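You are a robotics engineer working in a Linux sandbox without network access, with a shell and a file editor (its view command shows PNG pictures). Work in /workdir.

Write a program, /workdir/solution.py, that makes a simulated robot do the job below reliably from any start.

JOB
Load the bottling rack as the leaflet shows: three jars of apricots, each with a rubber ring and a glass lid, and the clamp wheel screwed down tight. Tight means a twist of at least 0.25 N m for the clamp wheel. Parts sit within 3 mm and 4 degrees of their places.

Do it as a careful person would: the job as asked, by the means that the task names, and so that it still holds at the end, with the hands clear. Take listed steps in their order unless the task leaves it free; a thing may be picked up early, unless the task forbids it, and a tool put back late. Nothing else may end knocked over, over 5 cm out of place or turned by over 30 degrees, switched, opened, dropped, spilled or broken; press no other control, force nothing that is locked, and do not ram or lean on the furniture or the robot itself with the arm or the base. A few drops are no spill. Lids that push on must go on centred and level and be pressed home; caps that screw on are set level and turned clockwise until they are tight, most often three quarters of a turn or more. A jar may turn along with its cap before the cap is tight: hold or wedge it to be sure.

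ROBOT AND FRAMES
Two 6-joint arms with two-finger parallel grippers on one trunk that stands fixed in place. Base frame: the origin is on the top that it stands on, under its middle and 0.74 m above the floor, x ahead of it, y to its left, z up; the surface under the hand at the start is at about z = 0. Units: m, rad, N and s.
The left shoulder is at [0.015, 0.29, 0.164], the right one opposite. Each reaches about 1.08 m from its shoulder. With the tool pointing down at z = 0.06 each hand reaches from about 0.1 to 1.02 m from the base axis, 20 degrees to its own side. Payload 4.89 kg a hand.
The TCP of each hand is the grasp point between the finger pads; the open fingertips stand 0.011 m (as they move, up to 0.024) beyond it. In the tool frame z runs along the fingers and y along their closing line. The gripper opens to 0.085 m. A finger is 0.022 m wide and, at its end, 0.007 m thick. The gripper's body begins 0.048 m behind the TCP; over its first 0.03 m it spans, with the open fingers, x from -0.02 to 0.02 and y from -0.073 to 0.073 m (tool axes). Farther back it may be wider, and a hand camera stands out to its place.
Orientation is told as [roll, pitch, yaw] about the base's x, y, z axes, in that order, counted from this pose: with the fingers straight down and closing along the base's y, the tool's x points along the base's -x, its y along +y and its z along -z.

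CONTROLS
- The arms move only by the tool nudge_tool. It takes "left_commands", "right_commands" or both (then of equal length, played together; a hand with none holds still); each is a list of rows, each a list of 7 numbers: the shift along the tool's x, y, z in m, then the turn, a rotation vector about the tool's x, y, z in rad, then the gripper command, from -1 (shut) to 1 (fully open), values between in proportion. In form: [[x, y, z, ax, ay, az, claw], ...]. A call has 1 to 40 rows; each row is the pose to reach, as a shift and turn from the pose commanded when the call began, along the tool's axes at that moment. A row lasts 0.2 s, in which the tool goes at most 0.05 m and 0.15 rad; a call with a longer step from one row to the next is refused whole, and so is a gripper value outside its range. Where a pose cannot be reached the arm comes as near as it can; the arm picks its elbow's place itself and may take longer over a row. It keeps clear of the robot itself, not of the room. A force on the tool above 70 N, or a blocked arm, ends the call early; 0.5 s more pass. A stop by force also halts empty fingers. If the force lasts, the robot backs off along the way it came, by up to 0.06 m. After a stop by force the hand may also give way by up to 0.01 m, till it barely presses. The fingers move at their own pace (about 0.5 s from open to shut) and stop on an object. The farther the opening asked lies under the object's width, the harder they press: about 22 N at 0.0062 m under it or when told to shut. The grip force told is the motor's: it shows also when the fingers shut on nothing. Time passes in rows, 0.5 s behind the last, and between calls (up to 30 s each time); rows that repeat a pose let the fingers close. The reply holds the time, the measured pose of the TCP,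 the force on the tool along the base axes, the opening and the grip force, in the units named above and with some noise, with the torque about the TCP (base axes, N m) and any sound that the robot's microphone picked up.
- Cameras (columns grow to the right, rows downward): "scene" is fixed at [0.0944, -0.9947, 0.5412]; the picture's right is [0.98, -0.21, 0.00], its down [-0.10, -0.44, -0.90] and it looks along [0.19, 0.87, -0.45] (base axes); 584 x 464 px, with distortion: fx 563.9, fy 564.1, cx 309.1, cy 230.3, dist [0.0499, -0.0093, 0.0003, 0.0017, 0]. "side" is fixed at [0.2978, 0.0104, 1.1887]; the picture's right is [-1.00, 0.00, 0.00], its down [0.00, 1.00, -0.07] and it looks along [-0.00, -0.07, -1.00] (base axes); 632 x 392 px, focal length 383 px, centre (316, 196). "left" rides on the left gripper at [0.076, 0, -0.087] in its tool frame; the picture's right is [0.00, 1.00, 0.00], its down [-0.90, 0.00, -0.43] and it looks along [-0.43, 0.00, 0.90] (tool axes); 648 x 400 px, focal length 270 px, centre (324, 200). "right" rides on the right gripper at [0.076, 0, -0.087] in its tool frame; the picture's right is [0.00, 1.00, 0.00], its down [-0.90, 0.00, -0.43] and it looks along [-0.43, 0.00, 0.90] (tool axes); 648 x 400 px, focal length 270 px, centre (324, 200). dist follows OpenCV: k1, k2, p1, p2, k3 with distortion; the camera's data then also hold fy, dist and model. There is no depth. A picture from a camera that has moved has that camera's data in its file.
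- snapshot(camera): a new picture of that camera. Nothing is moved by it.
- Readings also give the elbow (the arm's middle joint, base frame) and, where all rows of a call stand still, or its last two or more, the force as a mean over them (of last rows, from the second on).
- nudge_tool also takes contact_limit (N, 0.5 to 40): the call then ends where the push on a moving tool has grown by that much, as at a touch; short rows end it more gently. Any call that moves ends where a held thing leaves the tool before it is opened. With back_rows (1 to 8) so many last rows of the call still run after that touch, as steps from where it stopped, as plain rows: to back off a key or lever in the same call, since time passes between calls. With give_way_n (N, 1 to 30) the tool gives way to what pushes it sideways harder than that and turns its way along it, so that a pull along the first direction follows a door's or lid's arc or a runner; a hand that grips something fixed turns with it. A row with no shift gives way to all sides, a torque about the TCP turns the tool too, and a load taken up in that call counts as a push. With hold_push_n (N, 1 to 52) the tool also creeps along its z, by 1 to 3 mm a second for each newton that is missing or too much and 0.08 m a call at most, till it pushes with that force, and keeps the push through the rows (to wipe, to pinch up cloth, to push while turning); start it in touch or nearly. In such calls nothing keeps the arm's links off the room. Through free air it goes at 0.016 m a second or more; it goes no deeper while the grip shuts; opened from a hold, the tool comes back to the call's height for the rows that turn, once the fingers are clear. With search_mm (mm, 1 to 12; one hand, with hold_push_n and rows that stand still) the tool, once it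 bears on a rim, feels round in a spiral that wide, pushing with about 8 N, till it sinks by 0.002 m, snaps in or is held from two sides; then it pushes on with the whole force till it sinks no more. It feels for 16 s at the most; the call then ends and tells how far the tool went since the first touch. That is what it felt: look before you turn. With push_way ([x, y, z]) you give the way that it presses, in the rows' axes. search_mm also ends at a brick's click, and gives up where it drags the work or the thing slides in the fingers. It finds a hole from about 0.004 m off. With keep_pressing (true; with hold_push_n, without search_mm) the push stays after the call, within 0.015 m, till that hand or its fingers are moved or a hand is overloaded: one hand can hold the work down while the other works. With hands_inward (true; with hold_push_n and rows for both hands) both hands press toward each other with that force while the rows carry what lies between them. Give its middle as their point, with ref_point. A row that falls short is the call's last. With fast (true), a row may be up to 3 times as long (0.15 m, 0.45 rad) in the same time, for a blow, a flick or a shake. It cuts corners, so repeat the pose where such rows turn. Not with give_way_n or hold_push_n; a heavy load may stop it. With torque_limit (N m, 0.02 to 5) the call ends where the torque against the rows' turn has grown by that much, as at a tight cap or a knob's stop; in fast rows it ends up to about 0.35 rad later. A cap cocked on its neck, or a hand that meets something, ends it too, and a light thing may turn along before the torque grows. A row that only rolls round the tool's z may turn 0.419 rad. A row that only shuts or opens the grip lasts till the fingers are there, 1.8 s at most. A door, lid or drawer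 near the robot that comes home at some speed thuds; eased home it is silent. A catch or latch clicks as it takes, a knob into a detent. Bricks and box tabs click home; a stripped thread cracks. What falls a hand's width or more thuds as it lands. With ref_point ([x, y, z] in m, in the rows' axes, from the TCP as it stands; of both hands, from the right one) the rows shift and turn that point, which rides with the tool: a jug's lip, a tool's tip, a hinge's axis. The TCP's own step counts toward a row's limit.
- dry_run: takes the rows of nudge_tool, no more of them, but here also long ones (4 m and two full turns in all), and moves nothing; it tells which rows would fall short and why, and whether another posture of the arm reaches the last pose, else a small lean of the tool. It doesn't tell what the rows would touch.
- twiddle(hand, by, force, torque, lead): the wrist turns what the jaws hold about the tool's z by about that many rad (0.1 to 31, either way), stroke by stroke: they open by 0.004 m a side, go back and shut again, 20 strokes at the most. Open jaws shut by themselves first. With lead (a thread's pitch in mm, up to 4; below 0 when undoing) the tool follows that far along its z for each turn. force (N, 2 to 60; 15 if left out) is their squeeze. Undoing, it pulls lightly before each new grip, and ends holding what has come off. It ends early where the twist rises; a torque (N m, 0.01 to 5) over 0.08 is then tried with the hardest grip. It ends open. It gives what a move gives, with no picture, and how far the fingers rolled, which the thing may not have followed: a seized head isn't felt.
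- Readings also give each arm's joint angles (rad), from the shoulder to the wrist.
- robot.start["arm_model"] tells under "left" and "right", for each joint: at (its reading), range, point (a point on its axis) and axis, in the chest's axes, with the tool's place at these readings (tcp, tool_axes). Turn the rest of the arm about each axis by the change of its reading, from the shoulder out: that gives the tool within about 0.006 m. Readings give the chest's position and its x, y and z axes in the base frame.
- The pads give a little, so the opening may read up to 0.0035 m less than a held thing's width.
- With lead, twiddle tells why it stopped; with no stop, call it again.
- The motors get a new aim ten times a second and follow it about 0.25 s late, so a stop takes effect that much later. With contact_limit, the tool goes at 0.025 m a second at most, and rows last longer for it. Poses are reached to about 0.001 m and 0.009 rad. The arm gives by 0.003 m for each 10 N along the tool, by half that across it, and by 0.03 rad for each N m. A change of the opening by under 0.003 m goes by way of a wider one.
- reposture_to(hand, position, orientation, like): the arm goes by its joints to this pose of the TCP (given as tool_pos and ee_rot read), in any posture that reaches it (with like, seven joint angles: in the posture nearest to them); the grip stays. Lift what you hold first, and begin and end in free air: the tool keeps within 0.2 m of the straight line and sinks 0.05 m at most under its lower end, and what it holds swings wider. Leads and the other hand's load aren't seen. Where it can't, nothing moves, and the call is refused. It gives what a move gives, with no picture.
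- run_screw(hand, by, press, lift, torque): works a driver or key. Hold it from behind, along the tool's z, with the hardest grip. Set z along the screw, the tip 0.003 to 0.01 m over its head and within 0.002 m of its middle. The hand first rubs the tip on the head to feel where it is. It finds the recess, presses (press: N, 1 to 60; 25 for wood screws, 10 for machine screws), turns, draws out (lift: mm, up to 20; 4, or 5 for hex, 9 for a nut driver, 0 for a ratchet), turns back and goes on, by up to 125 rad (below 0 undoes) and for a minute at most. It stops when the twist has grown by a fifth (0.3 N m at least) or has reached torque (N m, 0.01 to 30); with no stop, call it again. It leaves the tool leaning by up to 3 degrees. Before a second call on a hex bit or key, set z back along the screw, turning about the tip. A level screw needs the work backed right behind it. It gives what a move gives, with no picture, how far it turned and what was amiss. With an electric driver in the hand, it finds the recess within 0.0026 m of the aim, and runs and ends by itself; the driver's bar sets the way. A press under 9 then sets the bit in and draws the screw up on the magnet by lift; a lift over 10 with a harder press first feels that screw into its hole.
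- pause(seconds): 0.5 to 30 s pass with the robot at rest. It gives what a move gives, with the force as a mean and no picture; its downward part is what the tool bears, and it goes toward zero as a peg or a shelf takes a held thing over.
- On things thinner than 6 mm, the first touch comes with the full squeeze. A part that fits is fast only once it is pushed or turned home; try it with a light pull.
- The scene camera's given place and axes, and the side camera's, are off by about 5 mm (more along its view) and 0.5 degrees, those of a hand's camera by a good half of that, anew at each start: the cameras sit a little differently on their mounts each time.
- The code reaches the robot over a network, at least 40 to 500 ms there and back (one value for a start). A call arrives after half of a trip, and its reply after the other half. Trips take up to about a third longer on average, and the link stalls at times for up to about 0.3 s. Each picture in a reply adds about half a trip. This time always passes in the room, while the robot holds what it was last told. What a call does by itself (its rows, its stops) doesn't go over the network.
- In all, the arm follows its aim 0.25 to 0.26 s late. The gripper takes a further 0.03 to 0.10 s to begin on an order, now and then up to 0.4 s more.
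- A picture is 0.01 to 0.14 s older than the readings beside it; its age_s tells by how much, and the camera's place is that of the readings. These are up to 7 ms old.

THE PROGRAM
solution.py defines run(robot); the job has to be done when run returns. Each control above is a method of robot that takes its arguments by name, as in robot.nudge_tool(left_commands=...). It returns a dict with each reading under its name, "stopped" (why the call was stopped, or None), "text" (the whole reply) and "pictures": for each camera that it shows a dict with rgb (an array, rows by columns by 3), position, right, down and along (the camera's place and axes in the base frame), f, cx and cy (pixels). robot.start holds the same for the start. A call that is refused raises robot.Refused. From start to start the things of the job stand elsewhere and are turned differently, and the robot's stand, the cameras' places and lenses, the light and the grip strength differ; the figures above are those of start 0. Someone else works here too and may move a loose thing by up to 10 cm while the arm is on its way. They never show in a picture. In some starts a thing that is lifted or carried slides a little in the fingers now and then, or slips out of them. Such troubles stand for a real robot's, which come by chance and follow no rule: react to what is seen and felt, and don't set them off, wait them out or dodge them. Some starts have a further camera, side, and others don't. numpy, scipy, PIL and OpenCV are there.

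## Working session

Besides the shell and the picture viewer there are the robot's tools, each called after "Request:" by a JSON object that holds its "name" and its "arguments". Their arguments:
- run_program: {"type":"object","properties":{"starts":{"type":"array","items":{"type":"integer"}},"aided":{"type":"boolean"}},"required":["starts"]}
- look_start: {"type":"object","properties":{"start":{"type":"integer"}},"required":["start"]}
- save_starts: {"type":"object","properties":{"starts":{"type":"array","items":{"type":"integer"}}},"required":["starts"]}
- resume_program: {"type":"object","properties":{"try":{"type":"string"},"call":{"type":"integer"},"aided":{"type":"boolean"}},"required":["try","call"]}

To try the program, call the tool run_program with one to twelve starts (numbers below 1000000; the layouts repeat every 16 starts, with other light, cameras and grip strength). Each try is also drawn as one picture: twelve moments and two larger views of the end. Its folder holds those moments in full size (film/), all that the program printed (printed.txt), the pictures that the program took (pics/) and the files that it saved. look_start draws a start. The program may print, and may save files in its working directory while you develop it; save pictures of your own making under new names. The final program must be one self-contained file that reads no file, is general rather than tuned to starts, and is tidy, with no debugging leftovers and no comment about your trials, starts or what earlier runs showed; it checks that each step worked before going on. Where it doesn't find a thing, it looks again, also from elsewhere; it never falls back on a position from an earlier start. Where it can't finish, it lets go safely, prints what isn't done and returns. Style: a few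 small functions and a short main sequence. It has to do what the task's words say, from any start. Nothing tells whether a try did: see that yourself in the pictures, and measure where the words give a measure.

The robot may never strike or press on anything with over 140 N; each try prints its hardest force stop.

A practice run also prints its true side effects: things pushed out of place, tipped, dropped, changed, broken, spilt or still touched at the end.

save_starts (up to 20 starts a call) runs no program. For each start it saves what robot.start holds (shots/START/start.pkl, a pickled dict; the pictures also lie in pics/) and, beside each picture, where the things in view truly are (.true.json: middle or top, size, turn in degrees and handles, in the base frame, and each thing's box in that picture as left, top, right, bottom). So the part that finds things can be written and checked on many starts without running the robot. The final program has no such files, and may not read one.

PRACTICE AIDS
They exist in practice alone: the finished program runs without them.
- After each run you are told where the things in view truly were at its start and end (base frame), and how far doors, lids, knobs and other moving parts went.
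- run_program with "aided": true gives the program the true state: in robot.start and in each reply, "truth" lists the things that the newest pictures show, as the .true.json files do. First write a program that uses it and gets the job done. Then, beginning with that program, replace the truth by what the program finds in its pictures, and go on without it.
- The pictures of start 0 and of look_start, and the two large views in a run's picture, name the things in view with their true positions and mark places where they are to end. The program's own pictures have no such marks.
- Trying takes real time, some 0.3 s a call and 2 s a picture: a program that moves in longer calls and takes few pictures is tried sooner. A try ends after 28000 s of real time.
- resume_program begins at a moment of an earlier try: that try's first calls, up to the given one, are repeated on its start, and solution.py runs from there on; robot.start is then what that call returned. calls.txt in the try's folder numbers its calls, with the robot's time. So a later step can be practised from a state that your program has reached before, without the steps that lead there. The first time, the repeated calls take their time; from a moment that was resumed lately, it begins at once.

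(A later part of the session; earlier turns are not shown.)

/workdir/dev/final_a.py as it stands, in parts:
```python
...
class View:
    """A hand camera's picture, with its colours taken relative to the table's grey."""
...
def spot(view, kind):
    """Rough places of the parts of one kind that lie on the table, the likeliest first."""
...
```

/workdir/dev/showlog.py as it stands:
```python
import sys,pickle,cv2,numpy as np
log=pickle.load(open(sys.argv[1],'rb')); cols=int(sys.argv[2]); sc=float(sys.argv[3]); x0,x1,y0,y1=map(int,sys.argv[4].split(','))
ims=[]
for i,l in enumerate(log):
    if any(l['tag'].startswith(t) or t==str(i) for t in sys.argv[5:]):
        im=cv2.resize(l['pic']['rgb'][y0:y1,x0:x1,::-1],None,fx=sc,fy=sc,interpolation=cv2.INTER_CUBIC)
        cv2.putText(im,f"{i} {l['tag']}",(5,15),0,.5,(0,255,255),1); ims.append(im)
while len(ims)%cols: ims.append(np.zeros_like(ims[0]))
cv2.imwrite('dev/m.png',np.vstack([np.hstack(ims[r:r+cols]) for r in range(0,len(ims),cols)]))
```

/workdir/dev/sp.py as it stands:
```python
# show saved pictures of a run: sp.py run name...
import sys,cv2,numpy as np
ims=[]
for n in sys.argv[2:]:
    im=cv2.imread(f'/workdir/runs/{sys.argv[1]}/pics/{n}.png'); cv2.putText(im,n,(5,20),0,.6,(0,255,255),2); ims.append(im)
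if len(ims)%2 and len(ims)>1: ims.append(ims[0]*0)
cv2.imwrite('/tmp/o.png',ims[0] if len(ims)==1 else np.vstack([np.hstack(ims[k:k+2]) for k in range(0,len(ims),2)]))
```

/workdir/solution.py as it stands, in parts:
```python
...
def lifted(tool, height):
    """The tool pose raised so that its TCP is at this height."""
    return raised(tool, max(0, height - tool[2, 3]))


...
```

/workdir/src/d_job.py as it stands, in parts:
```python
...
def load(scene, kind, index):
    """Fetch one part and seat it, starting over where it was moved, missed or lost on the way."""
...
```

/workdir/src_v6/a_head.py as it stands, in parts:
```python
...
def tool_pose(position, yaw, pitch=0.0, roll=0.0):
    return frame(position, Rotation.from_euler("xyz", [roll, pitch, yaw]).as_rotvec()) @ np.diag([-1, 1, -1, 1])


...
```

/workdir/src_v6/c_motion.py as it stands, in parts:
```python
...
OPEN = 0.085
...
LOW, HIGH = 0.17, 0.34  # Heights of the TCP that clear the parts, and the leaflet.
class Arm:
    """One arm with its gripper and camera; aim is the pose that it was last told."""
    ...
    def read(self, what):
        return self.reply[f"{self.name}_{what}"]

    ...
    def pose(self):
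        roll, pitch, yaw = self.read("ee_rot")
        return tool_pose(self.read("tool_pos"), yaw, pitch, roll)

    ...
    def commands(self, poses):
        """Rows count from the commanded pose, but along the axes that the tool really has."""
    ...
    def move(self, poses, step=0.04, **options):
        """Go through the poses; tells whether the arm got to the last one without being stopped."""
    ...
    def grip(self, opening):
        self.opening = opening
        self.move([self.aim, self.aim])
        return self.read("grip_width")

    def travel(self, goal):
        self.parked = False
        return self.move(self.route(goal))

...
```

```bash
cd /workdir && cat runs/029_start116/printed.txt | cut -c1-900; head -12 runs/029_start116/solution.py; grep -rh "stops so far\|hardest press" runs/*/printed.txt runs/*/trace.txt 2>/dev/null | cut -c1-260 | sort | uniq -c | sort -rn | head -5; python - <<'E'
L=[l.split() for l in open('runs/027_start116/calls.txt') if l[0].isdigit()]
prev=0; line=''
for l in L[:297]:
    t=float(l[1]); d=t-prev; prev=t; c=l[3][0]
    line+= f'{d:.1f} ' if c=='n' else (f'|{l[0]}\n' if c=='s' else 'd ')
print(line)
E
```

```text
['time_s: 474.8', 'right_tool_pos: [0.2367, 0.09, 0.1715]', 'right_wrist_force: [-0.1, 0.7, -0.3]', 'right_ft_torque: [-0.01, -0.04, 0.0]', 'right_grip_width: 0.0529', 'right_finger_force: 0.1', "right joints allow a turn about the tool's z of: [3.491, -2.443]", 'heard: thud', 'stopped in row 13 (right hand): the held thing left the tool; the commanded pose is now the measured one']
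['time_s: 476.2']
def run(robot):
    print([l for l in robot.start['text'].split('\n') if not l.startswith(('chest', 'left_', 'right_j', 'right_e'))])
    r = robot.pause(seconds=0.5)
    print([l for l in r['text'].split('\n') if not l.startswith(('chest', 'left_', 'right_'))])
      1   707   move run right at -233.6 -690.9 339.4 off 0.0 -0.1 -0.6 F [-1.1, 1.0, 0.4] Tz 0.0 w 0.085  ['stops so far: 1, the hardest at 70 N']
      1   706   move run left at 290.2 -34.6 338.2 off -1.1 -0.6 -1.8 F [0.2, 0.3, -0.5] Tz 0.01 w 0.0853  ['stops so far: 1, the hardest at 70 N']
      1   705   move grip left at 291.4 -34.6 187.7 off 0.2 -0.8 -0.7 F [-0.3, 0.2, 0.4] Tz 0.01 w 0.0853  ['stops so far: 1, the hardest at 70 N']
      1   703   move let_go left at 291.4 -34.6 187.8 off 0.2 -1.1 -0.8 F [-0.7, -0.4, 0.2] Tz 0.0 w 0.0526  ['stops so far: 1, the hardest at 70 N']
      1   701   move grip left at 291.3 -33.4 128.7 off 0.2 0.1 0.1 F [0.6, 0.6, 0.2] Tz 0.0 w 0.0526  ['stops so far: 1, the hardest at 70 N']
1.1 1.3 5.1 5.1 1.6 d 2.7 |8
d 3.0 |11
d 3.1 |14
d 4.2 |17
d 4.4 |20
d 4.8 |23
d 4.5 |26
d 4.5 |29
d 4.5 |32
d 5.1 2.1 |36
7.5 5.1 2.4 d 5.1 5.2 2.1 |44
d 4.2 |47
d 4.3 |50
d 4.2 |53
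d 5.0 2.3 |57
2.5 4.5 1.2 |61
1.9 1.9 d 2.3 1.5 1.9 1.9 1.6 1.3 |71
d 2.7 |74
2.5 4.5 1.4 |78
2.4 1.9 d 4.7 |83
3.1 1.3 1.3 1.2 4.4 1.8 1.8 1.7 1.5 1.2 1.3 1.5 4.1 1.7 d 3.2 |100
2.2 1.2 1.3 1.2 4.5 1.3 1.2 |108
1.9 1.9 d 3.9 |113
3.0 1.3 1.3 1.3 4.4 1.7 2.1 1.7 1.5 1.2 1.3 1.3 4.2 1.6 d 4.0 |130
2.5 4.5 1.2 |134
1.9 1.8 d 3.5 |139
2.8 1.3 1.2 3.9 1.6 2.1 1.7 1.5 1.3 3.9 1.8 d 3.6 |153
2.1 4.9 1.3 |157
2.1 1.9 d 4.5 |162
2.4 1.3 1.3 2.1 1.7 1.8 1.7 1.3 3.4 1.3 1.2 2.2 1.7 1.6 1.5 1.3 1.3 4.1 1.6 5.2 5.1 3.4 d 5.2 5.0 4.7 |189
1.9 4.9 1.3 |193
2.0 1.8 d 3.7 5.1 2.1 1.6 2.5 1.7 1.8 |204
5.9 5.1 3.3 d 5.5 5.1 2.7 |212
2.7 5.0 1.5 1.3 1.2 1.3 |219
1.9 1.8 d 3.4 1.5 1.7 1.9 1.7 1.2 |229
6.1 5.1 3.3 d 5.0 5.1 4.9 |237
2.1 1.3 1.2 1.3 4.9 1.3 1.2 |245
1.9 1.9 d 4.3 5.1 2.0 1.7 2.5 1.7 2.0 |256
5.9 5.1 3.3 d 5.0 5.1 2.7 |264
2.2 5.1 1.5 1.2 |269
1.4 1.9 d 4.9 |274
2.5 1.3 1.9 1.7 2.1 1.7 1.2 3.3 1.3 1.2 1.3 1.7 1.6 1.7 1.5 1.2 4.2 1.7 d 5.0 1.5 |296
d 
```

```bash
cd /workdir && grep -l "stops so far" runs/*/trace.txt; echo; grep -H "left the tool" runs/0{1,2}*/trace.txt | sed 's#runs/##; s#/trace.txt##; s/F \[.*\] Tz [-0-9.]*//' | cut -c1-150; echo; grep -H "DROP" runs/*/trace.txt | sed 's#runs/##; s#/trace.txt##' | cut -c1-150 | tail -50
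```

```text
runs/013_start0/trace.txt
runs/013_start3/trace.txt
runs/013_start7/trace.txt

011_start7:  206   move travel right at 381.5 -4.6 142.9 off -0.8 1.1 2.8  w 0.0 stopped in row 15 (right hand): the held thing left the tool; the com
013_start1:  273   move travel left at 312.2 13.7 169.6 off -6.0 -46.8 29.3  w 0.0 the held thing left the tool; the comman 
013_start12:  226   move grip right at 260.1 -196.4 37.6 off -0.3 0.3 -0.3  w 0.018 the held thing left the tool; the comman 
013_start14:  252   move pick left at 233.8 -217.4 67.0 off -0.6 -0.8 -0.7  w 0.0001 the held thing left the tool; the comman 
017_start3:  190   move travel left at 390.6 560.8 168.4 off 40.4 395.6 2.8  w 0.0 the held thing left the tool; the comman ['heard: thud']
017_start4:  467   move travel left at 75.5 25.7 141.4 off -2.2 -1.0 0.7  w 0.0528 the held thing left the tool; the comman 
017_start8:  521   move pick right at 357.4 271.8 70.8 off -0.1 -0.2 -0.2  w 0.0003 the held thing left the tool; the comman 
018_start17:   97   move travel right at 215.9 33.6 170.1 off -233.4 31.3 3.9  w 0.0 the held thing left the tool; the comman 
018_start18:  592   move pick right at 169.0 234.3 71.1 off 0.8 0.6 0.1  w 0.0 the held thing left the tool; the comman 
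019_start30: 2660   move pick right at 487.3 259.2 71.7 off 0.1 -0.6 0.7  w 0.0002 the held thing left the tool; the comman 
019_start30: 2688   move travel right at 451.6 208.7 170.0 off 145.4 209.7 8.9  w 0.0 the held thing left the tool; the comman 
021_start43:  174   move travel left at 191.0 5.2 170.4 off -284.6 -40.8 4.3  w 0.0 the held thing left the tool; the comman 
021_start49:  303   move grip right at 332.5 17.6 80.7 off 0.2 -0.3 0.4  w 0.0534 the held thing left the tool; the comman 
025_start54:  644   move travel left at 371.7 141.9 171.7 off 65.3 188.3 10.5  w 0.0 the held thing left the tool; the comman 
025_start64:  353   move grip left at 329.4 53.2 80.1 off 0.2 -0.6 0.0  w 0.0533 the held thing left the tool; the comman 

019_start34: 2470 DROP lid 2 row 5/15 at 335.1 -271.1 169.9 -> ('331.0 -350.0 7.0', 'tilt', 0, 'from stand', 349)
019_start34: 2585 DROP wheel 0 row 5/14 at 266.0 129.0 169.1 -> ('203.0 195.0 18.0', 'tilt', 0, 'from stand', 222)
019_start37:  257 DROP ring 0 row 1/18 at 415.4 -362.7 168.4 -> ('405.0 -376.0 16.0', 'tilt', 20, 'from stand', 390)
019_start37:  702 DROP lid 0 row 0/14 at 204.7 -137.8 171.0 -> ('204.0 -135.0 7.0', 'tilt', 0, 'from stand', 166)
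019_start37:  772 DROP lid 1 row 11/22 at 325.5 73.4 171.8 -> ('349.0 69.0 13.0', 'tilt', 0, 'from stand', 84)
019_start37: 1362 DROP lid 2 row 9/14 at 273.0 -90.4 169.7 -> ('255.0 -107.0 7.0', 'tilt', 0, 'from stand', 118)
019_start37: 1993 DROP wheel 0 row 12/12 at 340.2 22.9 162.4 -> ('325.0 38.0 98.0', 'tilt', 11, 'from stand', 44)
019_start38:  266 DROP ring 0 row 3/12 at 252.4 -161.1 171.2 -> ('199.0 -201.0 19.0', 'tilt', 0, 'from stand', 207)
019_start38:  333 DROP ring 1 row 20/27 at 328.9 40.9 170.2 -> ('339.0 -8.0 15.0', 'tilt', 163, 'from stand', 60)
019_start38: 1133 DROP lid 0 row 8/9 at 337.1 -88.1 141.1 -> ('412.0 -89.0 7.0', 'tilt', 180, 'from stand', 154)
019_start38: 2510 DROP lid 1 row 12/19 at 303.6 82.5 168.9 -> ('273.0 94.0 11.0', 'tilt', 172, 'from stand', 105)
019_start38: 2587 DROP lid 2 row 13/22 at 249.4 -104.1 171.5 -> ('296.0 -143.0 7.0', 'tilt', 0, 'from stand', 134)
019_start38: 3197 DROP wheel 0 row 12/14 at 305.1 -46.5 161.0 -> ('299.0 -104.0 59.0', 'tilt', 57, 'from stand', 95)
019_start41:  291 DROP ring 0 row 13/13 at 368.1 -9.5 135.6 -> ('409.0 -10.0 2.0', 'tilt', 180, 'from stand', 134)
019_start41:  389 DROP ring 1 row 12/14 at 277.5 -3.4 137.7 -> ('275.0 -26.0 27.0', 'tilt', 49, 'from stand', 9)
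019_start41: 1225 DROP lid 0 row 6/12 at 375.8 -62.4 171.4 -> ('438.0 -27.0 7.0', 'tilt', 0, 'from stand', 163)
019_start41: 1324 DROP lid 1 row 2/15 at 325.2 -307.1 172.6 -> ('329.0 -343.0 7.0', 'tilt', 0, 'from stand', 330)
019_start41: 1420 DROP lid 2 row 15/27 at 359.1 -201.1 170.0 -> ('380.0 -257.0 7.0', 'tilt', 0, 'from stand', 261)
019_start41: 2062 DROP wheel 0 row 6/12 at 315.2 44.8 169.4 -> ('324.0 129.0 18.0', 'tilt', 0, 'from stand', 155)
020_start42:  103 DROP jar 0 row 11/18 at 388.4 10.2 170.8 -> ('259.0 87.0 30.0', 'tilt', 96, 'from stand', 117)
020_start43:  136 DROP jar 0 row 15/16 at 479.0 47.6 164.9 -> ('482.0 -50.0 27.0', 'tilt', 90, 'from stand', 144)
020_start44:   98 DROP jar 0 row 2/12 at 427.2 -42.0 169.1 -> ('454.0 -60.0 34.0', 'tilt', 0, 'from stand', 195)
020_start44:  173 DROP jar 1 row 18/20 at 166.2 -8.4 164.7 -> ('102.0 14.0 27.0', 'tilt', 90, 'from stand', 165)
020_start45:  121 DROP jar 0 row 2/14 at 210.1 219.8 168.8 -> ('179.0 238.0 34.0', 'tilt', 0, 'from stand', 213)
020_start45:  230 DROP jar 1 row 14/17 at 299.5 175.4 165.7 -> ('423.0 175.0 27.0', 'tilt', 90, 'from stand', 135)
020_start46:  107 DROP jar 0 row 11/15 at 354.7 -38.9 173.0 -> ('351.0 82.0 27.0', 'tilt', 90, 'from stand', 132)
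020_start47:  124 DROP jar 0 row 4/16 at 133.1 44.6 170.7 -> ('206.0 141.0 34.0', 'tilt', 0, 'from stand', 222)
020_start47:  232 DROP jar 1 row 2/12 at 146.2 138.6 166.1 -> ('122.0 165.0 34.0', 'tilt', 0, 'from stand', 274)
020_start47:  364 DROP jar 2 row 14/39 at 44.9 -4.0 167.2 -> ('78.0 57.0 27.0', 'tilt', 90, 'from stand', 219)
020_start48:  114 DROP jar 0 row 19/19 at 433.3 -35.4 163.5 -> ('492.0 -80.0 27.0', 'tilt', 90, 'from stand', 169)
020_start48:  192 DROP jar 1 row 21/26 at 327.1 99.7 167.8 -> ('325.0 41.0 47.0', 'tilt', 50, 'from stand', 42)
020_start49:   98 DROP jar 0 row 11/15 at 449.1 1.2 168.3 -> ('280.0 123.0 34.0', 'tilt', 0, 'from stand', 169)
020_start49:  172 DROP jar 1 row 14/16 at 315.3 60.4 166.9 -> ('293.0 112.0 27.0', 'tilt', 90, 'from stand', 154)
021_start42:  103 DROP jar 0 row 18/18 at 438.2 -24.9 166.7 -> ('463.0 -146.0 27.0', 'tilt', 90, 'from stand', 197)
021_start42:  334 DROP ring 0 row 0/23 at 259.5 -196.3 169.4 -> ('261.0 -195.0 19.0', 'tilt', 0, 'from stand', 232)
021_start42:  436 DROP ring 1 row 0/24 at 282.1 -279.2 170.0 -> ('285.0 -277.0 19.0', 'tilt', 0, 'from stand', 303)
021_start42:  520 DROP ring 2 row 0/18 at 300.8 -360.6 171.1 -> ('300.0 -361.0 19.0', 'tilt', 0, 'from stand', 383)
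021_start43:  132 DROP jar 0 row 13/16 at 476.9 41.9 165.5 -> ('427.0 -102.0 27.0', 'tilt', 90, 'from stand', 163)
021_start43:  425 DROP ring 0 row 0/16 at 185.8 -113.5 171.0 -> ('181.0 -113.0 19.0', 'tilt', 0, 'from stand', 262)
021_start43:  528 DROP ring 1 row 3/36 at 183.5 -168.9 169.4 -> ('167.0 -209.0 19.0', 'tilt', 0, 'from stand', 341)
021_start43:  622 DROP ring 2 row 1/16 at 150.5 -283.0 171.4 -> ('221.0 -308.0 2.0', 'tilt', 180, 'from stand', 397)
021_start46:  109 DROP jar 0 row 12/15 at 357.1 -31.9 164.9 -> ('436.0 41.0 27.0', 'tilt', 90, 'from stand', 182)
021_start46:  415 DROP ring 0 row 0/12 at 236.4 -214.3 169.4 -> ('236.0 -216.0 19.0', 'tilt', 0, 'from stand', 201)
021_start46:  493 DROP ring 1 row 2/33 at 208.9 -274.0 172.3 -> ('284.0 -301.0 2.0', 'tilt', 180, 'from stand', 284)
021_start49:   97 DROP jar 0 row 10/15 at 453.4 -2.5 169.7 -> ('448.0 104.0 34.0', 'tilt', 180, 'from stand', 157)
021_start50:   95 DROP jar 0 row 9/9 at 374.7 64.9 166.1 -> ('445.0 106.0 27.0', 'tilt', 90, 'from stand', 177)
021_start50:  329 DROP ring 0 row 0/21 at 221.3 -205.9 169.9 -> ('223.0 -206.0 19.0', 'tilt', 0, 'from stand', 219)
021_start50:  399 DROP ring 1 row 0/26 at 219.1 -293.1 171.7 -> ('217.0 -294.0 19.0', 'tilt', 0, 'from stand', 305)
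021_start50:  487 DROP ring 2 row 0/15 at 214.0 -377.6 168.8 -> ('210.0 -372.0 19.0', 'tilt', 0, 'from stand', 382)
021_start53:  126 DROP jar 0 row 9/14 at 397.1 -21.3 170.4 -> ('344.0 186.0 30.0', 'tilt', 90, 'from stand', 190)
```

```bash
cd /workdir && for s in 0 3 7; do echo "== $s"; grep -B4 -m1 "stops so far" runs/013_start$s/trace.txt | cut -c1-210; done; echo; grep -H "DROP \(ring\|lid\)" runs/*/trace.txt | sed 's#runs/##; s#/trace.txt##' | awk '{gsub(/[()]/,""); if ($NF<125) print}' | cut -c1-150; python dev/showlog.py 2>&1 | head -3; cat dev/sum.sh
```

```text
== 0
  225 == ring 0
  225 plan_pick left [ 0.73 -1.24  0.04 -0.57  0.  ] at 294.0 -272.0 37.7
  229   [23] pick ring q 0.84 at 294.2 -272.4 17.5 d 0.4 0.3 0.0 tilt 0.0 | err 0.2 -0.4 0.0 ttilt 0
  239   [24] pick ring q 0.57 at 294.2 -272.2 17.5 d -0.3 -0.1 0.0 tilt 0.0 | err 0.2 -0.2 0.0 ttilt 0
  241   move grip left at 295.0 -271.7 41.0 off 0.8 0.7 3.2 F [0.8, -0.9, -0.1] Tz -0.01 w 0.0 the force on the tool passed its limit a ['stops so far: 1, the hardest at 70 N']
== 3
  334 == ring 0
  334 plan_pick left [ 0.45 -1.11  0.04 -0.57  0.  ] at 262.0 14.0 37.7
  338   [28] pick ring q 0.80 at 262.7 19.4 17.5 d 0.7 0.5 0.0 tilt 0.0 | err -0.3 -0.6 0.0 ttilt 0
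  346   [29] pick ring q 0.58 at 263.2 19.5 17.5 d -0.0 0.5 0.0 tilt 0.0 | err 0.2 -0.5 0.0 ttilt 0
  348   move grip left at 263.0 18.6 41.2 off 0.3 -0.7 3.2 F [1.1, -0.1, 0.4] Tz -0.01 w 0.0079 the force on the tool passed its limit a ['stops so far: 1, the hardest at 70 N']
== 7
  185 == ring 0
  185 plan_pick right [0.29 0.81 0.04 0.89 0.  ] at 260.0 -210.0 37.7
  194   [22] pick ring q 0.88 at 261.7 -215.2 17.5 d 0.6 0.5 0.0 tilt 0.0 | err 0.7 -0.2 0.0 ttilt 0
  204   [23] pick ring q 0.58 at 261.6 -215.5 17.5 d -0.3 -0.0 0.0 tilt 0.0 | err 0.6 -0.5 0.0 ttilt 0
  206   move grip right at 261.5 -215.4 40.8 off -0.1 0.1 3.0 F [-0.1, -0.6, 5.1] Tz 0.07 w 0.0 the force on the tool passed its limit a ['stops so far: 1, the hardest at 70 N']

019_start29:  313 DROP ring 0 row 6/14 at 346.8 27.9 171.6 -> '285.0 -23.0 9.0', 'tilt', 2, 'from stand', 113
019_start29:  510 DROP ring 1 row 8/13 at 297.2 176.0 167.4 -> '300.0 80.0 78.0', 'tilt', 46, 'from stand', 25
019_start32:  758 DROP lid 2 row 12/13 at 352.7 -12.2 143.2 -> '377.0 -40.0 33.0', 'tilt', 90, 'from stand', 55
019_start33:  389 DROP ring 1 row 8/12 at 367.4 22.6 169.4 -> '462.0 -63.0 68.0', 'tilt', 0, 'from stand', 52
019_start33:  857 DROP lid 0 row 12/12 at 501.4 -46.2 142.6 -> '512.0 -13.0 10.0', 'tilt', 173, 'from stand', 114
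019_start33:  945 DROP lid 1 row 12/24 at 405.9 -96.4 168.8 -> '462.0 -62.0 76.0', 'tilt', 0, 'from stand', 52
019_start33: 1634 DROP lid 2 row 17/34 at 297.4 -84.4 170.1 -> '290.0 -66.0 7.0', 'tilt', 0, 'from stand', 119
019_start34:  320 DROP ring 0 row 18/21 at 380.3 58.4 134.6 -> '406.0 63.0 2.0', 'tilt', 180, 'from stand', 121
019_start34:  427 DROP ring 1 row 13/26 at 223.6 -106.3 169.7 -> '341.0 35.0 68.0', 'tilt', 180, 'from stand', 52
019_start34: 2343 DROP lid 1 row 29/36 at 221.1 24.8 169.7 -> '211.0 76.0 7.0', 'tilt', 0, 'from stand', 122
019_start37:  772 DROP lid 1 row 11/22 at 325.5 73.4 171.8 -> '349.0 69.0 13.0', 'tilt', 0, 'from stand', 84
019_start37: 1362 DROP lid 2 row 9/14 at 273.0 -90.4 169.7 -> '255.0 -107.0 7.0', 'tilt', 0, 'from stand', 118
019_start38:  333 DROP ring 1 row 20/27 at 328.9 40.9 170.2 -> '339.0 -8.0 15.0', 'tilt', 163, 'from stand', 60
019_start38: 2510 DROP lid 1 row 12/19 at 303.6 82.5 168.9 -> '273.0 94.0 11.0', 'tilt', 172, 'from stand', 105
019_start41:  389 DROP ring 1 row 12/14 at 277.5 -3.4 137.7 -> '275.0 -26.0 27.0', 'tilt', 49, 'from stand', 9
Traceback (most recent call last):
  File "/workdir/dev/showlog.py", line 2, in <module>
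    log=pickle.load(open(sys.argv[1],'rb')); cols=int(sys.argv[2]); sc=float(sys.argv[3]); x0,x1,y0,y1=map(int,sys.argv[4].split(','))
#!/bin/bash
cd /workdir
for d in runs/$1_*; do t=$d/trace.txt; echo "$(basename $d) sq $(grep -c '^ *[0-9]* squeeze' $t) pickfail $(grep -c 'pick FAILED' $t) placefail $(grep -c 'place FAILED' $t) lowerF $(grep -c 'lower False' $t) lost: $(awk '/==/{s=$3 $4} /held thing left/{printf s"/"$3" "}' $t) search: $(awk '/==/{s=$3 $4} /went since/{printf s" "}' $t) | maxF $(grep -o 'F \[[^]]*\]' $t | tr -d 'F[],' | awk '{f=sqrt($1*$1+$2*$2+$3*$3); if(f>m)m=f} END{printf "%d",m}') | $(tail -1 $d/printed.txt | cut -c1-50)"; done
```

```bash
cd /workdir && cp -r src src_v7 && cat > dev/ex9.py <<'E'


def run(robot):
    arm = Arm(robot, "right")
    truth = robot.start["truth"]
    places = [np.array(t["centre"][:2]) for t in truth]
    spots = [(x, y) for x in np.arange(0.22, 0.45, 0.02) for y in np.arange(-0.55, -0.1, 0.02)]
    x, y = max(spots, key=lambda s: min(np.linalg.norm(p - s) for p in places))
    print("spot", x, y, min(np.linalg.norm(p - (x, y)) for p in places))
    arm.opening = 0.07
    arm.travel(tool_pose([x, y, 0.1], 0))
    arm.move([tool_pose([x, y, 0.025], 0)], step=0.005, contact_limit=4)
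    for mode in ("once", "ramp"):
        for z in (0.0205, 0.0195, 0.0185, 0.0175):
            for _ in range(2):
                arm.move([tool_pose([x, y, z], 0)], step=0.005, contact_limit=4)
                z0, t0 = arm.pose[2, 3], arm.reply["time_s"]
                if mode == "once":
                    arm.grip(0.053)
                else:
                    c = arm.commands([arm.aim] * 8)
                    for row, w in zip(c["right_commands"], (0.0655, 0.0615, 0.0575, 0.053, 0.053, 0.053, 0.053, 0.053)):
                        row[6] = 2 * w / OPEN - 1
                    arm.reply = robot.nudge_tool(**c); arm.opening = 0.053
                extra = [l for l in arm.reply["text"].split("\n") if l.startswith(("stop", "hardest", "heard"))]
                print(mode, f"z {z0*1000:.1f} -> {arm.pose[2,3]*1000:.1f} w {arm.read('grip_width')} Fz {arm.read('wrist_force')[2]} dt {arm.reply['time_s']-t0:.1f}", [e[:60] for e in extra])
                arm.aim = arm.pose
                arm.move([tool_pose([x, y, 0.026], 0)])
                arm.grip(0.07)
    arm.move([lifted(arm.aim, HIGH)])
E
cat src/a_head.py src/b_vision.py src/c_motion.py dev/ex9.py > solution.py
```

```text
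(no output)
```

Request:
{"name": "run_program", "arguments": {"starts": [116], "aided": true}}

```text
start 116: the program crashed; ended at 115 s after 66 calls; force stops 2, the hardest at 70 N; side effects: none; picture: runs/031_start116/film.png
truly, at the start (base frame, m): iron jar stand middle [0.216, 0.086, 0.05], turned -74.0 degrees; jar of apricots middle [0.348, -0.183, 0.034], turned -96.0 degrees; rubber ring middle [0.221, -0.176, 0.019], turned -91.0 degrees; glass lid middle [0.126, -0.249, 0.007], turned 101.0 degrees; jar of apricots middle [0.128, 0.278, 0.034], turned 119.0 degrees; rubber ring middle [0.219, -0.261, 0.019], turned -91.0 degrees; glass lid middle [0.377, 0.023, 0.007], turned 6.0 degrees; jar of apricots middle [0.263, 0.346, 0.034], turned 126.0 degrees; rubber ring middle [0.218, -0.346, 0.019], turned -91.0 degrees; glass lid middle [0.348, -0.466, 0.007], turned 35.0 degrees; clamp wheel middle [0.522, 0.26, 0.018], turned 55.0 degrees; leaflet middle [0.572, -0.063, 0.133], turned -97.0 degrees
truly, at the end (base frame, m): iron jar stand middle [0.216, 0.086, 0.05], turned -74.0 degrees; jar of apricots middle [0.348, -0.183, 0.034], turned -96.0 degrees; rubber ring middle [0.221, -0.176, 0.019], turned -91.0 degrees; glass lid middle [0.126, -0.249, 0.007], turned 101.0 degrees; jar of apricots middle [0.128, 0.278, 0.034], turned 119.0 degrees; rubber ring middle [0.219, -0.261, 0.019], turned -91.0 degrees; glass lid middle [0.377, 0.023, 0.007], turned 6.0 degrees; jar of apricots middle [0.263, 0.346, 0.034], turned 126.0 degrees; rubber ring middle [0.218, -0.346, 0.019], turned -91.0 degrees; glass lid middle [0.348, -0.466, 0.007], turned 35.0 degrees; clamp wheel middle [0.522, 0.26, 0.018], turned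 55.0 degrees; ring rest middle [0.219, -0.261, 0.009], turned -91.0 degrees; leaflet middle [0.572, -0.063, 0.133], turned -97.0 degrees
spot 0.4399999999999999 -0.32999999999999985 0.16419500601419043
once z 19.9 -> 20.6 w 0.0532 Fz 2.8 dt 1.7 []
once z 21.5 -> 21.5 w 0.0531 Fz 0.0 dt 1.7 []
once z 19.6 -> 20.3 w 0.0532 Fz 2.5 dt 1.2 ['stops so far: 1, the hardest at 70 N', 'stopped in row 1 (right hand): the force on the tool passed ']
once z 19.5 -> 20.3 w 0.0528 Fz 3.8 dt 1.7 ['stops so far: 1, the hardest at 70 N']
once z 19.5 -> 20.4 w 0.0533 Fz 3.9 dt 1.7 ['stops so far: 1, the hardest at 70 N']
once z 19.0 -> 20.5 w 0.0533 Fz 3.3 dt 1.6 ['stops so far: 1, the hardest at 70 N']
once z 18.2 -> 18.6 w 0.0616 Fz 0.4 dt 1.3 ['stops so far: 2, the hardest at 70 N', 'stopped in row 1 (right hand): the force on the tool passed ']
once z 17.7 -> 20.5 w 0.0536 Fz 7.0 dt 1.7 ['stops so far: 2, the hardest at 70 N']
ramp z 20.8 -> 20.8 w 0.0532 Fz -0.6 dt 2.7 ['stops so far: 2, the hardest at 70 N']
ramp z 20.4 -> 20.4 w 0.0532 Fz -0.1 dt 2.6 ['stops so far: 2, the hardest at 70 N']
ramp z 20.5 -> 20.5 w 0.053 Fz 0.5 dt 2.5 ['stops so far: 2, the hardest at 70 N']
ramp z 19.3 -> 20.1 w 0.0535 Fz 4.7 dt 2.6 ['stops so far: 2, the hardest at 70 N']
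ramp z 18.5 -> 20.3 w 0.0536 Fz 7.2 dt 2.8 ['stops so far: 2, the hardest at 70 N']
ramp z 19.3 -> 20.4 w 0.0533 Fz 5.4 dt 2.8 ['stops so far: 2, the hardest at 70 N']
ramp z 17.7 -> 20.5 w 0.0517 Fz 10.0 dt 3.8 ['stops so far: 2, the hardest at 70 N']
ramp z 17.5 -> 20.6 w 0.0512 Fz 8.8 dt 3.5 ['stops so far: 2, the hardest at 70 N']
Traceback (most recent call last):
  File "solution.py", line 560, in run
    arm.move([lifted(arm.aim, HIGH)])
              ^^^^^^
NameError: name 'lifted' is not defined
```

```bash
cd /workdir && cp dev/final_a.py solution.py; grep -A14 "DROP lid 1" runs/019_start37/trace.txt | cut -c1-200; cat dev/showlog.py; python dev/sp.py 027_start116 343_right 347_right 354_left 357_left
```

```text
  772 DROP lid 1 row 11/22 at 325.5 73.4 171.8 -> ('349.0 69.0 13.0', 'tilt', 0, 'from stand', 84)
  782 place FAILED
  801 plan_pick left [ 0.65 -1.5   0.02 -0.01  0.  ] at 104.0 -224.0 23.2
  815   move travel left at 104.5 -222.9 129.4 off 0.5 1.1 2.4 F [-0.2, 0.2, 0.8] Tz 0.02 w 0.0852  
  815   [94] pick lid q 0.72 at 94.4 -231.2 0.0 d -2.6 1.1 0.0 tilt 0.0 | err 0.4 0.8 0.0 ttilt 0
  827   [95] pick lid q 0.65 at 94.7 -231.7 0.0 d 0.5 0.1 0.0 tilt 0.0 | err 0.7 0.3 0.0 ttilt 0
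  830 pick held -0.4 -0.0 24.5 w 0.0536
  834   [96] fit_held lid q 0.60 at 311.7 10.5 121.5 d -0.0 0.0 -0.0 tilt 0.5 | err -0.4 0.4 -0.5 ttilt 1
  834   [96] fit_held lid q 0.63 at 311.7 10.5 120.8 d -0.0 0.0 -0.7 tilt 6.2 | err -0.9 -0.0 -1.2 ttilt 1
  834   [96] find_seat stand q 0.38 at 304.5 -0.6 0.0 d -0.5 2.7 0.0 tilt 0.0 | err -0.5 -0.6 -0.0 ttilt 0
  834   [96] find_seat ring q 0.00 at 277.4 41.9 66.0 d 0.0 0.0 0.0 tilt 0.0 | err -79.6 41.9 -0.5 ttilt 0
  841   [98] fit_held lid q 0.56 at 311.5 12.3 118.1 d 0.0 0.0 -0.1 tilt 0.1 | err -0.4 0.3 0.1 ttilt 0
  841   [98] fit_held lid q 0.71 at 311.5 12.3 118.0 d 0.0 0.0 -0.2 tilt 3.4 | err -0.8 0.1 -0.1 ttilt 0
  841   [98] find_seat stand q 0.38 at 304.1 -0.6 0.0 d -0.8 1.6 0.0 tilt 0.0 | err -0.9 -0.6 -0.0 ttilt 0
  841   [98] find_seat ring q 0.00 at 277.0 42.5 66.0 d -0.0 0.0 0.0 tilt 0.0 | err -80.0 42.5 -0.5 ttilt 0
import sys,pickle,cv2,numpy as np
log=pickle.load(open(sys.argv[1],'rb')); cols=int(sys.argv[2]); sc=float(sys.argv[3]); x0,x1,y0,y1=map(int,sys.argv[4].split(','))
ims=[]
for i,l in enumerate(log):
    if any(l['tag'].startswith(t) or t==str(i) for t in sys.argv[5:]):
        im=cv2.resize(l['pic']['rgb'][y0:y1,x0:x1,::-1],None,fx=sc,fy=sc,interpolation=cv2.INTER_CUBIC)
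        cv2.putText(im,f"{i} {l['tag']}",(5,15),0,.5,(0,255,255),1); ims.append(im)
while len(ims)%cols: ims.append(np.zeros_like(ims[0]))
cv2.imwrite('dev/m.png',np.vstack([np.hstack(ims[r:r+cols]) for r in range(0,len(ims),cols)]))
```

View /tmp/o.png

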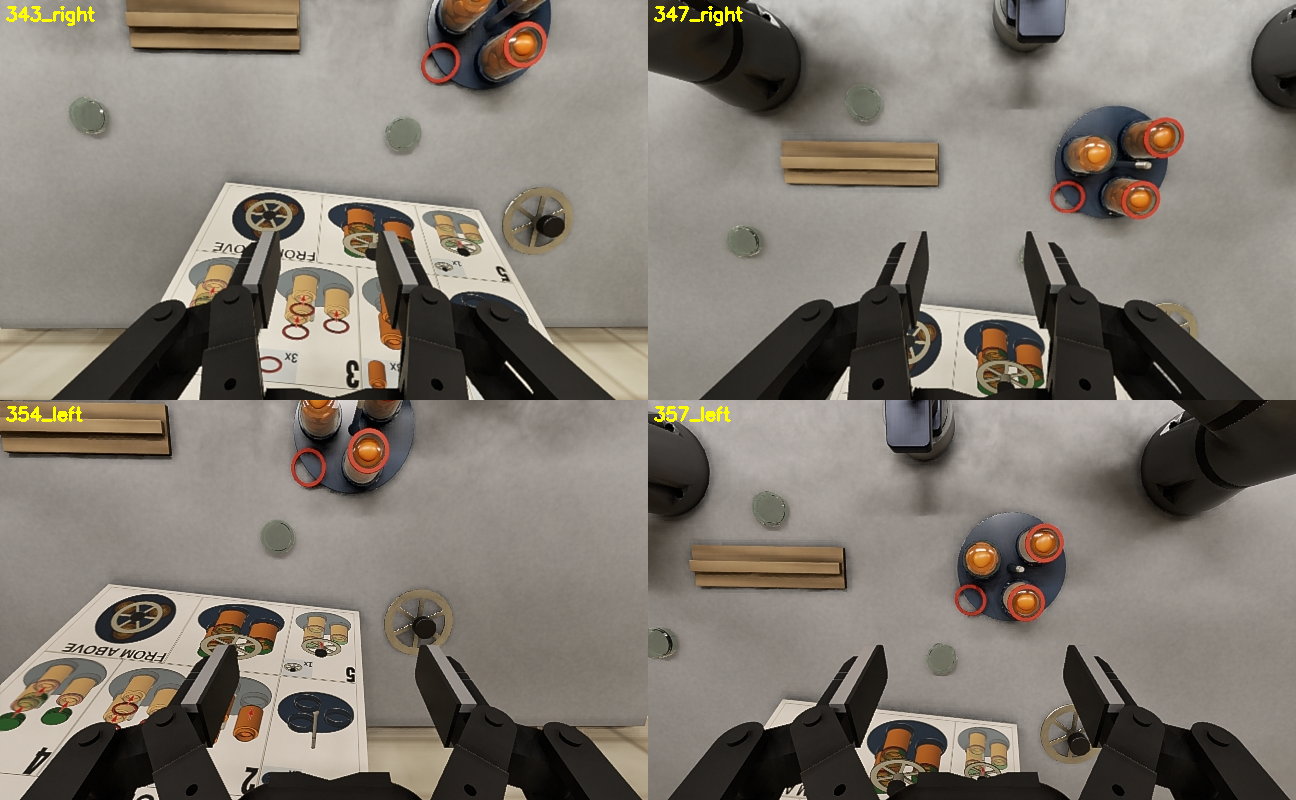

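```bash
cd /workdir && python dev/showlog.py runs/019_start37/log.pkl 2 1 0,648,0,400 92 93 97 99 && python - <<'E'
import pickle
log=pickle.load(open('/workdir/runs/019_start37/log.pkl','rb'))
for i in range(90,125): 
    l=log[i]; print(i,l['tag'],l['hand'],l['step'],l['pose'][:3,3].round(2),[ (t['centre'],t['tilt']) for t in l['truth'] if t['name']=='glass lid' and .01<t['centre'][2]<.02]) if l['pose'][2,3]>.2 else None
E
```

```text
Traceback (most recent call last):
  File "/workdir/dev/showlog.py", line 6, in <module>
    im=cv2.resize(l['pic']['rgb'][y0:y1,x0:x1,::-1],None,fx=sc,fy=sc,interpolation=cv2.INTER_CUBIC)
                  ~~~~~~~~~~~~~~~^^^^^^^^^^^^^^^^^^
IndexError: too many indices for array: array is 1-dimensional, but 3 were indexed
```

View /workdir/dev/m.png

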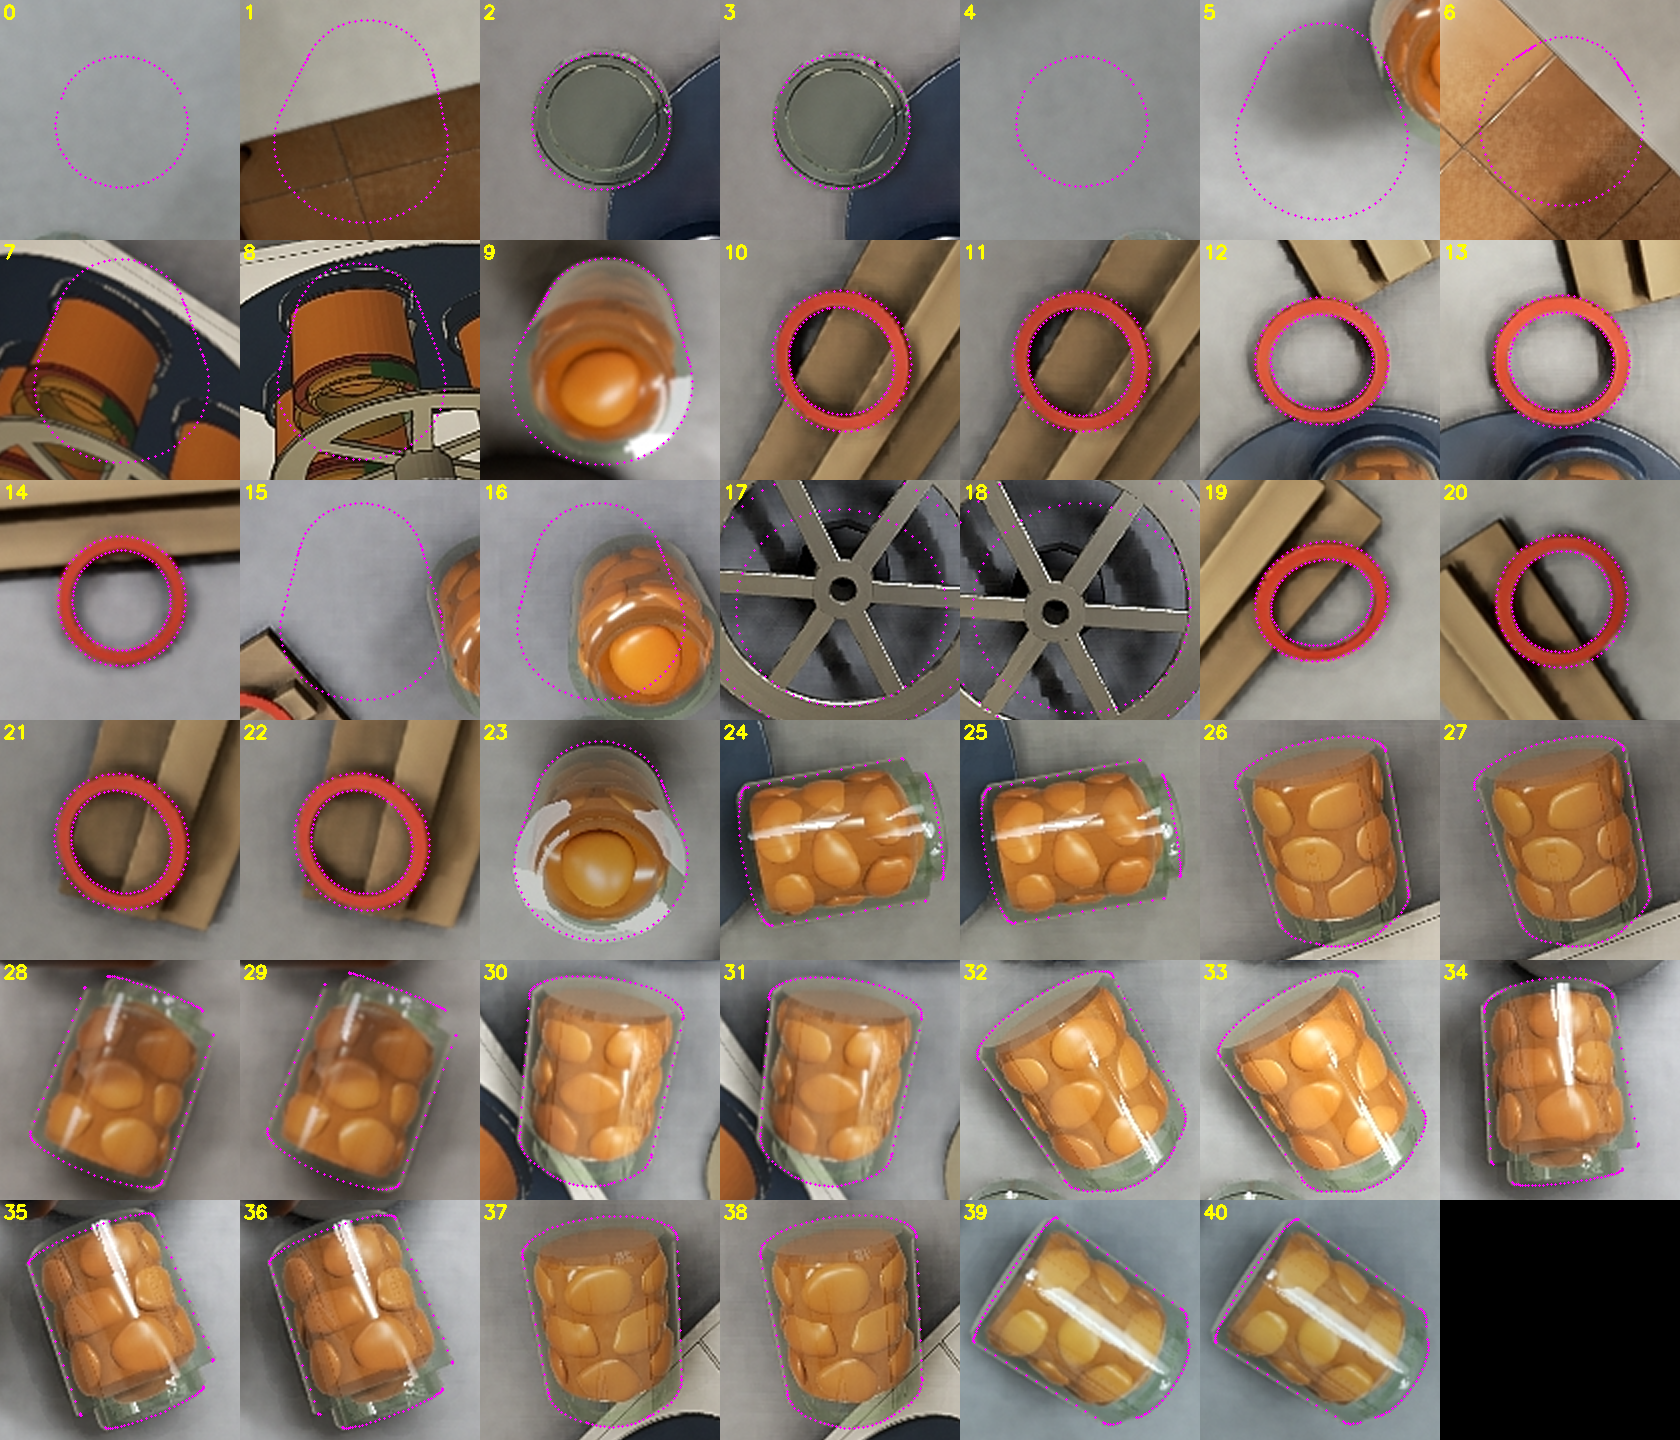

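```bash
cd /workdir && cat > dev/t18.py <<'E'
import sys,pickle,cv2,numpy as np
sys.path.insert(0,'/workdir'); import solution as S
run,kind=sys.argv[1:3]; name={'lid':'glass lid','ring':'rubber ring'}[kind]
log=pickle.load(open(f'/workdir/runs/{run}/log.pkl','rb'))
ims=[]
for i in map(int,sys.argv[3:]):
    l=log[i]; pic=dict(l['pic']); pic['rgb']=cv2.imdecode(pic['rgb'],1)
    v=S.View(pic,l['pose'],l['mount'],l['w'])
    print(i,l['tag'],l['pose'][:3,3].round(2),'truth',[(np.round(t['centre'],3).tolist(),t['tilt']) for t in l['truth'] if t['name']==name and t['centre'][2]<.04],'spot',[p[:3,3].round(3).tolist() for p in S.spot(v,kind)])
    im=pic['rgb'][...,::-1].copy(); cv2.putText(im,f"{i} {l['tag']}",(5,15),0,.5,(0,255,255),1); ims.append(im)
ims=ims[:4]
while len(ims)%2: ims.append(ims[0]*0)
cv2.imwrite('/tmp/o.png',np.vstack([np.hstack(ims[k:k+2]) for k in range(0,len(ims),2)]))
E
python dev/t18.py 019_start37 lid 93 97 99 101; rm -rf __pycache__
```

```text
93 mount [0.33 0.07 0.26] truth [([0.349, 0.069, 0.013], 0), ([0.094, -0.232, 0.007], 0)] spot [[0.352, 0.072, 0.0]]
97 place [0.31 0.01 0.25] truth [([0.349, 0.069, 0.013], 0)] spot [[0.354, 0.07, 0.0]]
99 place [0.31 0.01 0.25] truth [([0.349, 0.069, 0.013], 0)] spot [[0.354, 0.07, 0.0]]
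101 place [0.31 0.01 0.25] truth [([0.349, 0.069, 0.013], 0)] spot [[0.354, 0.07, 0.0]]
```

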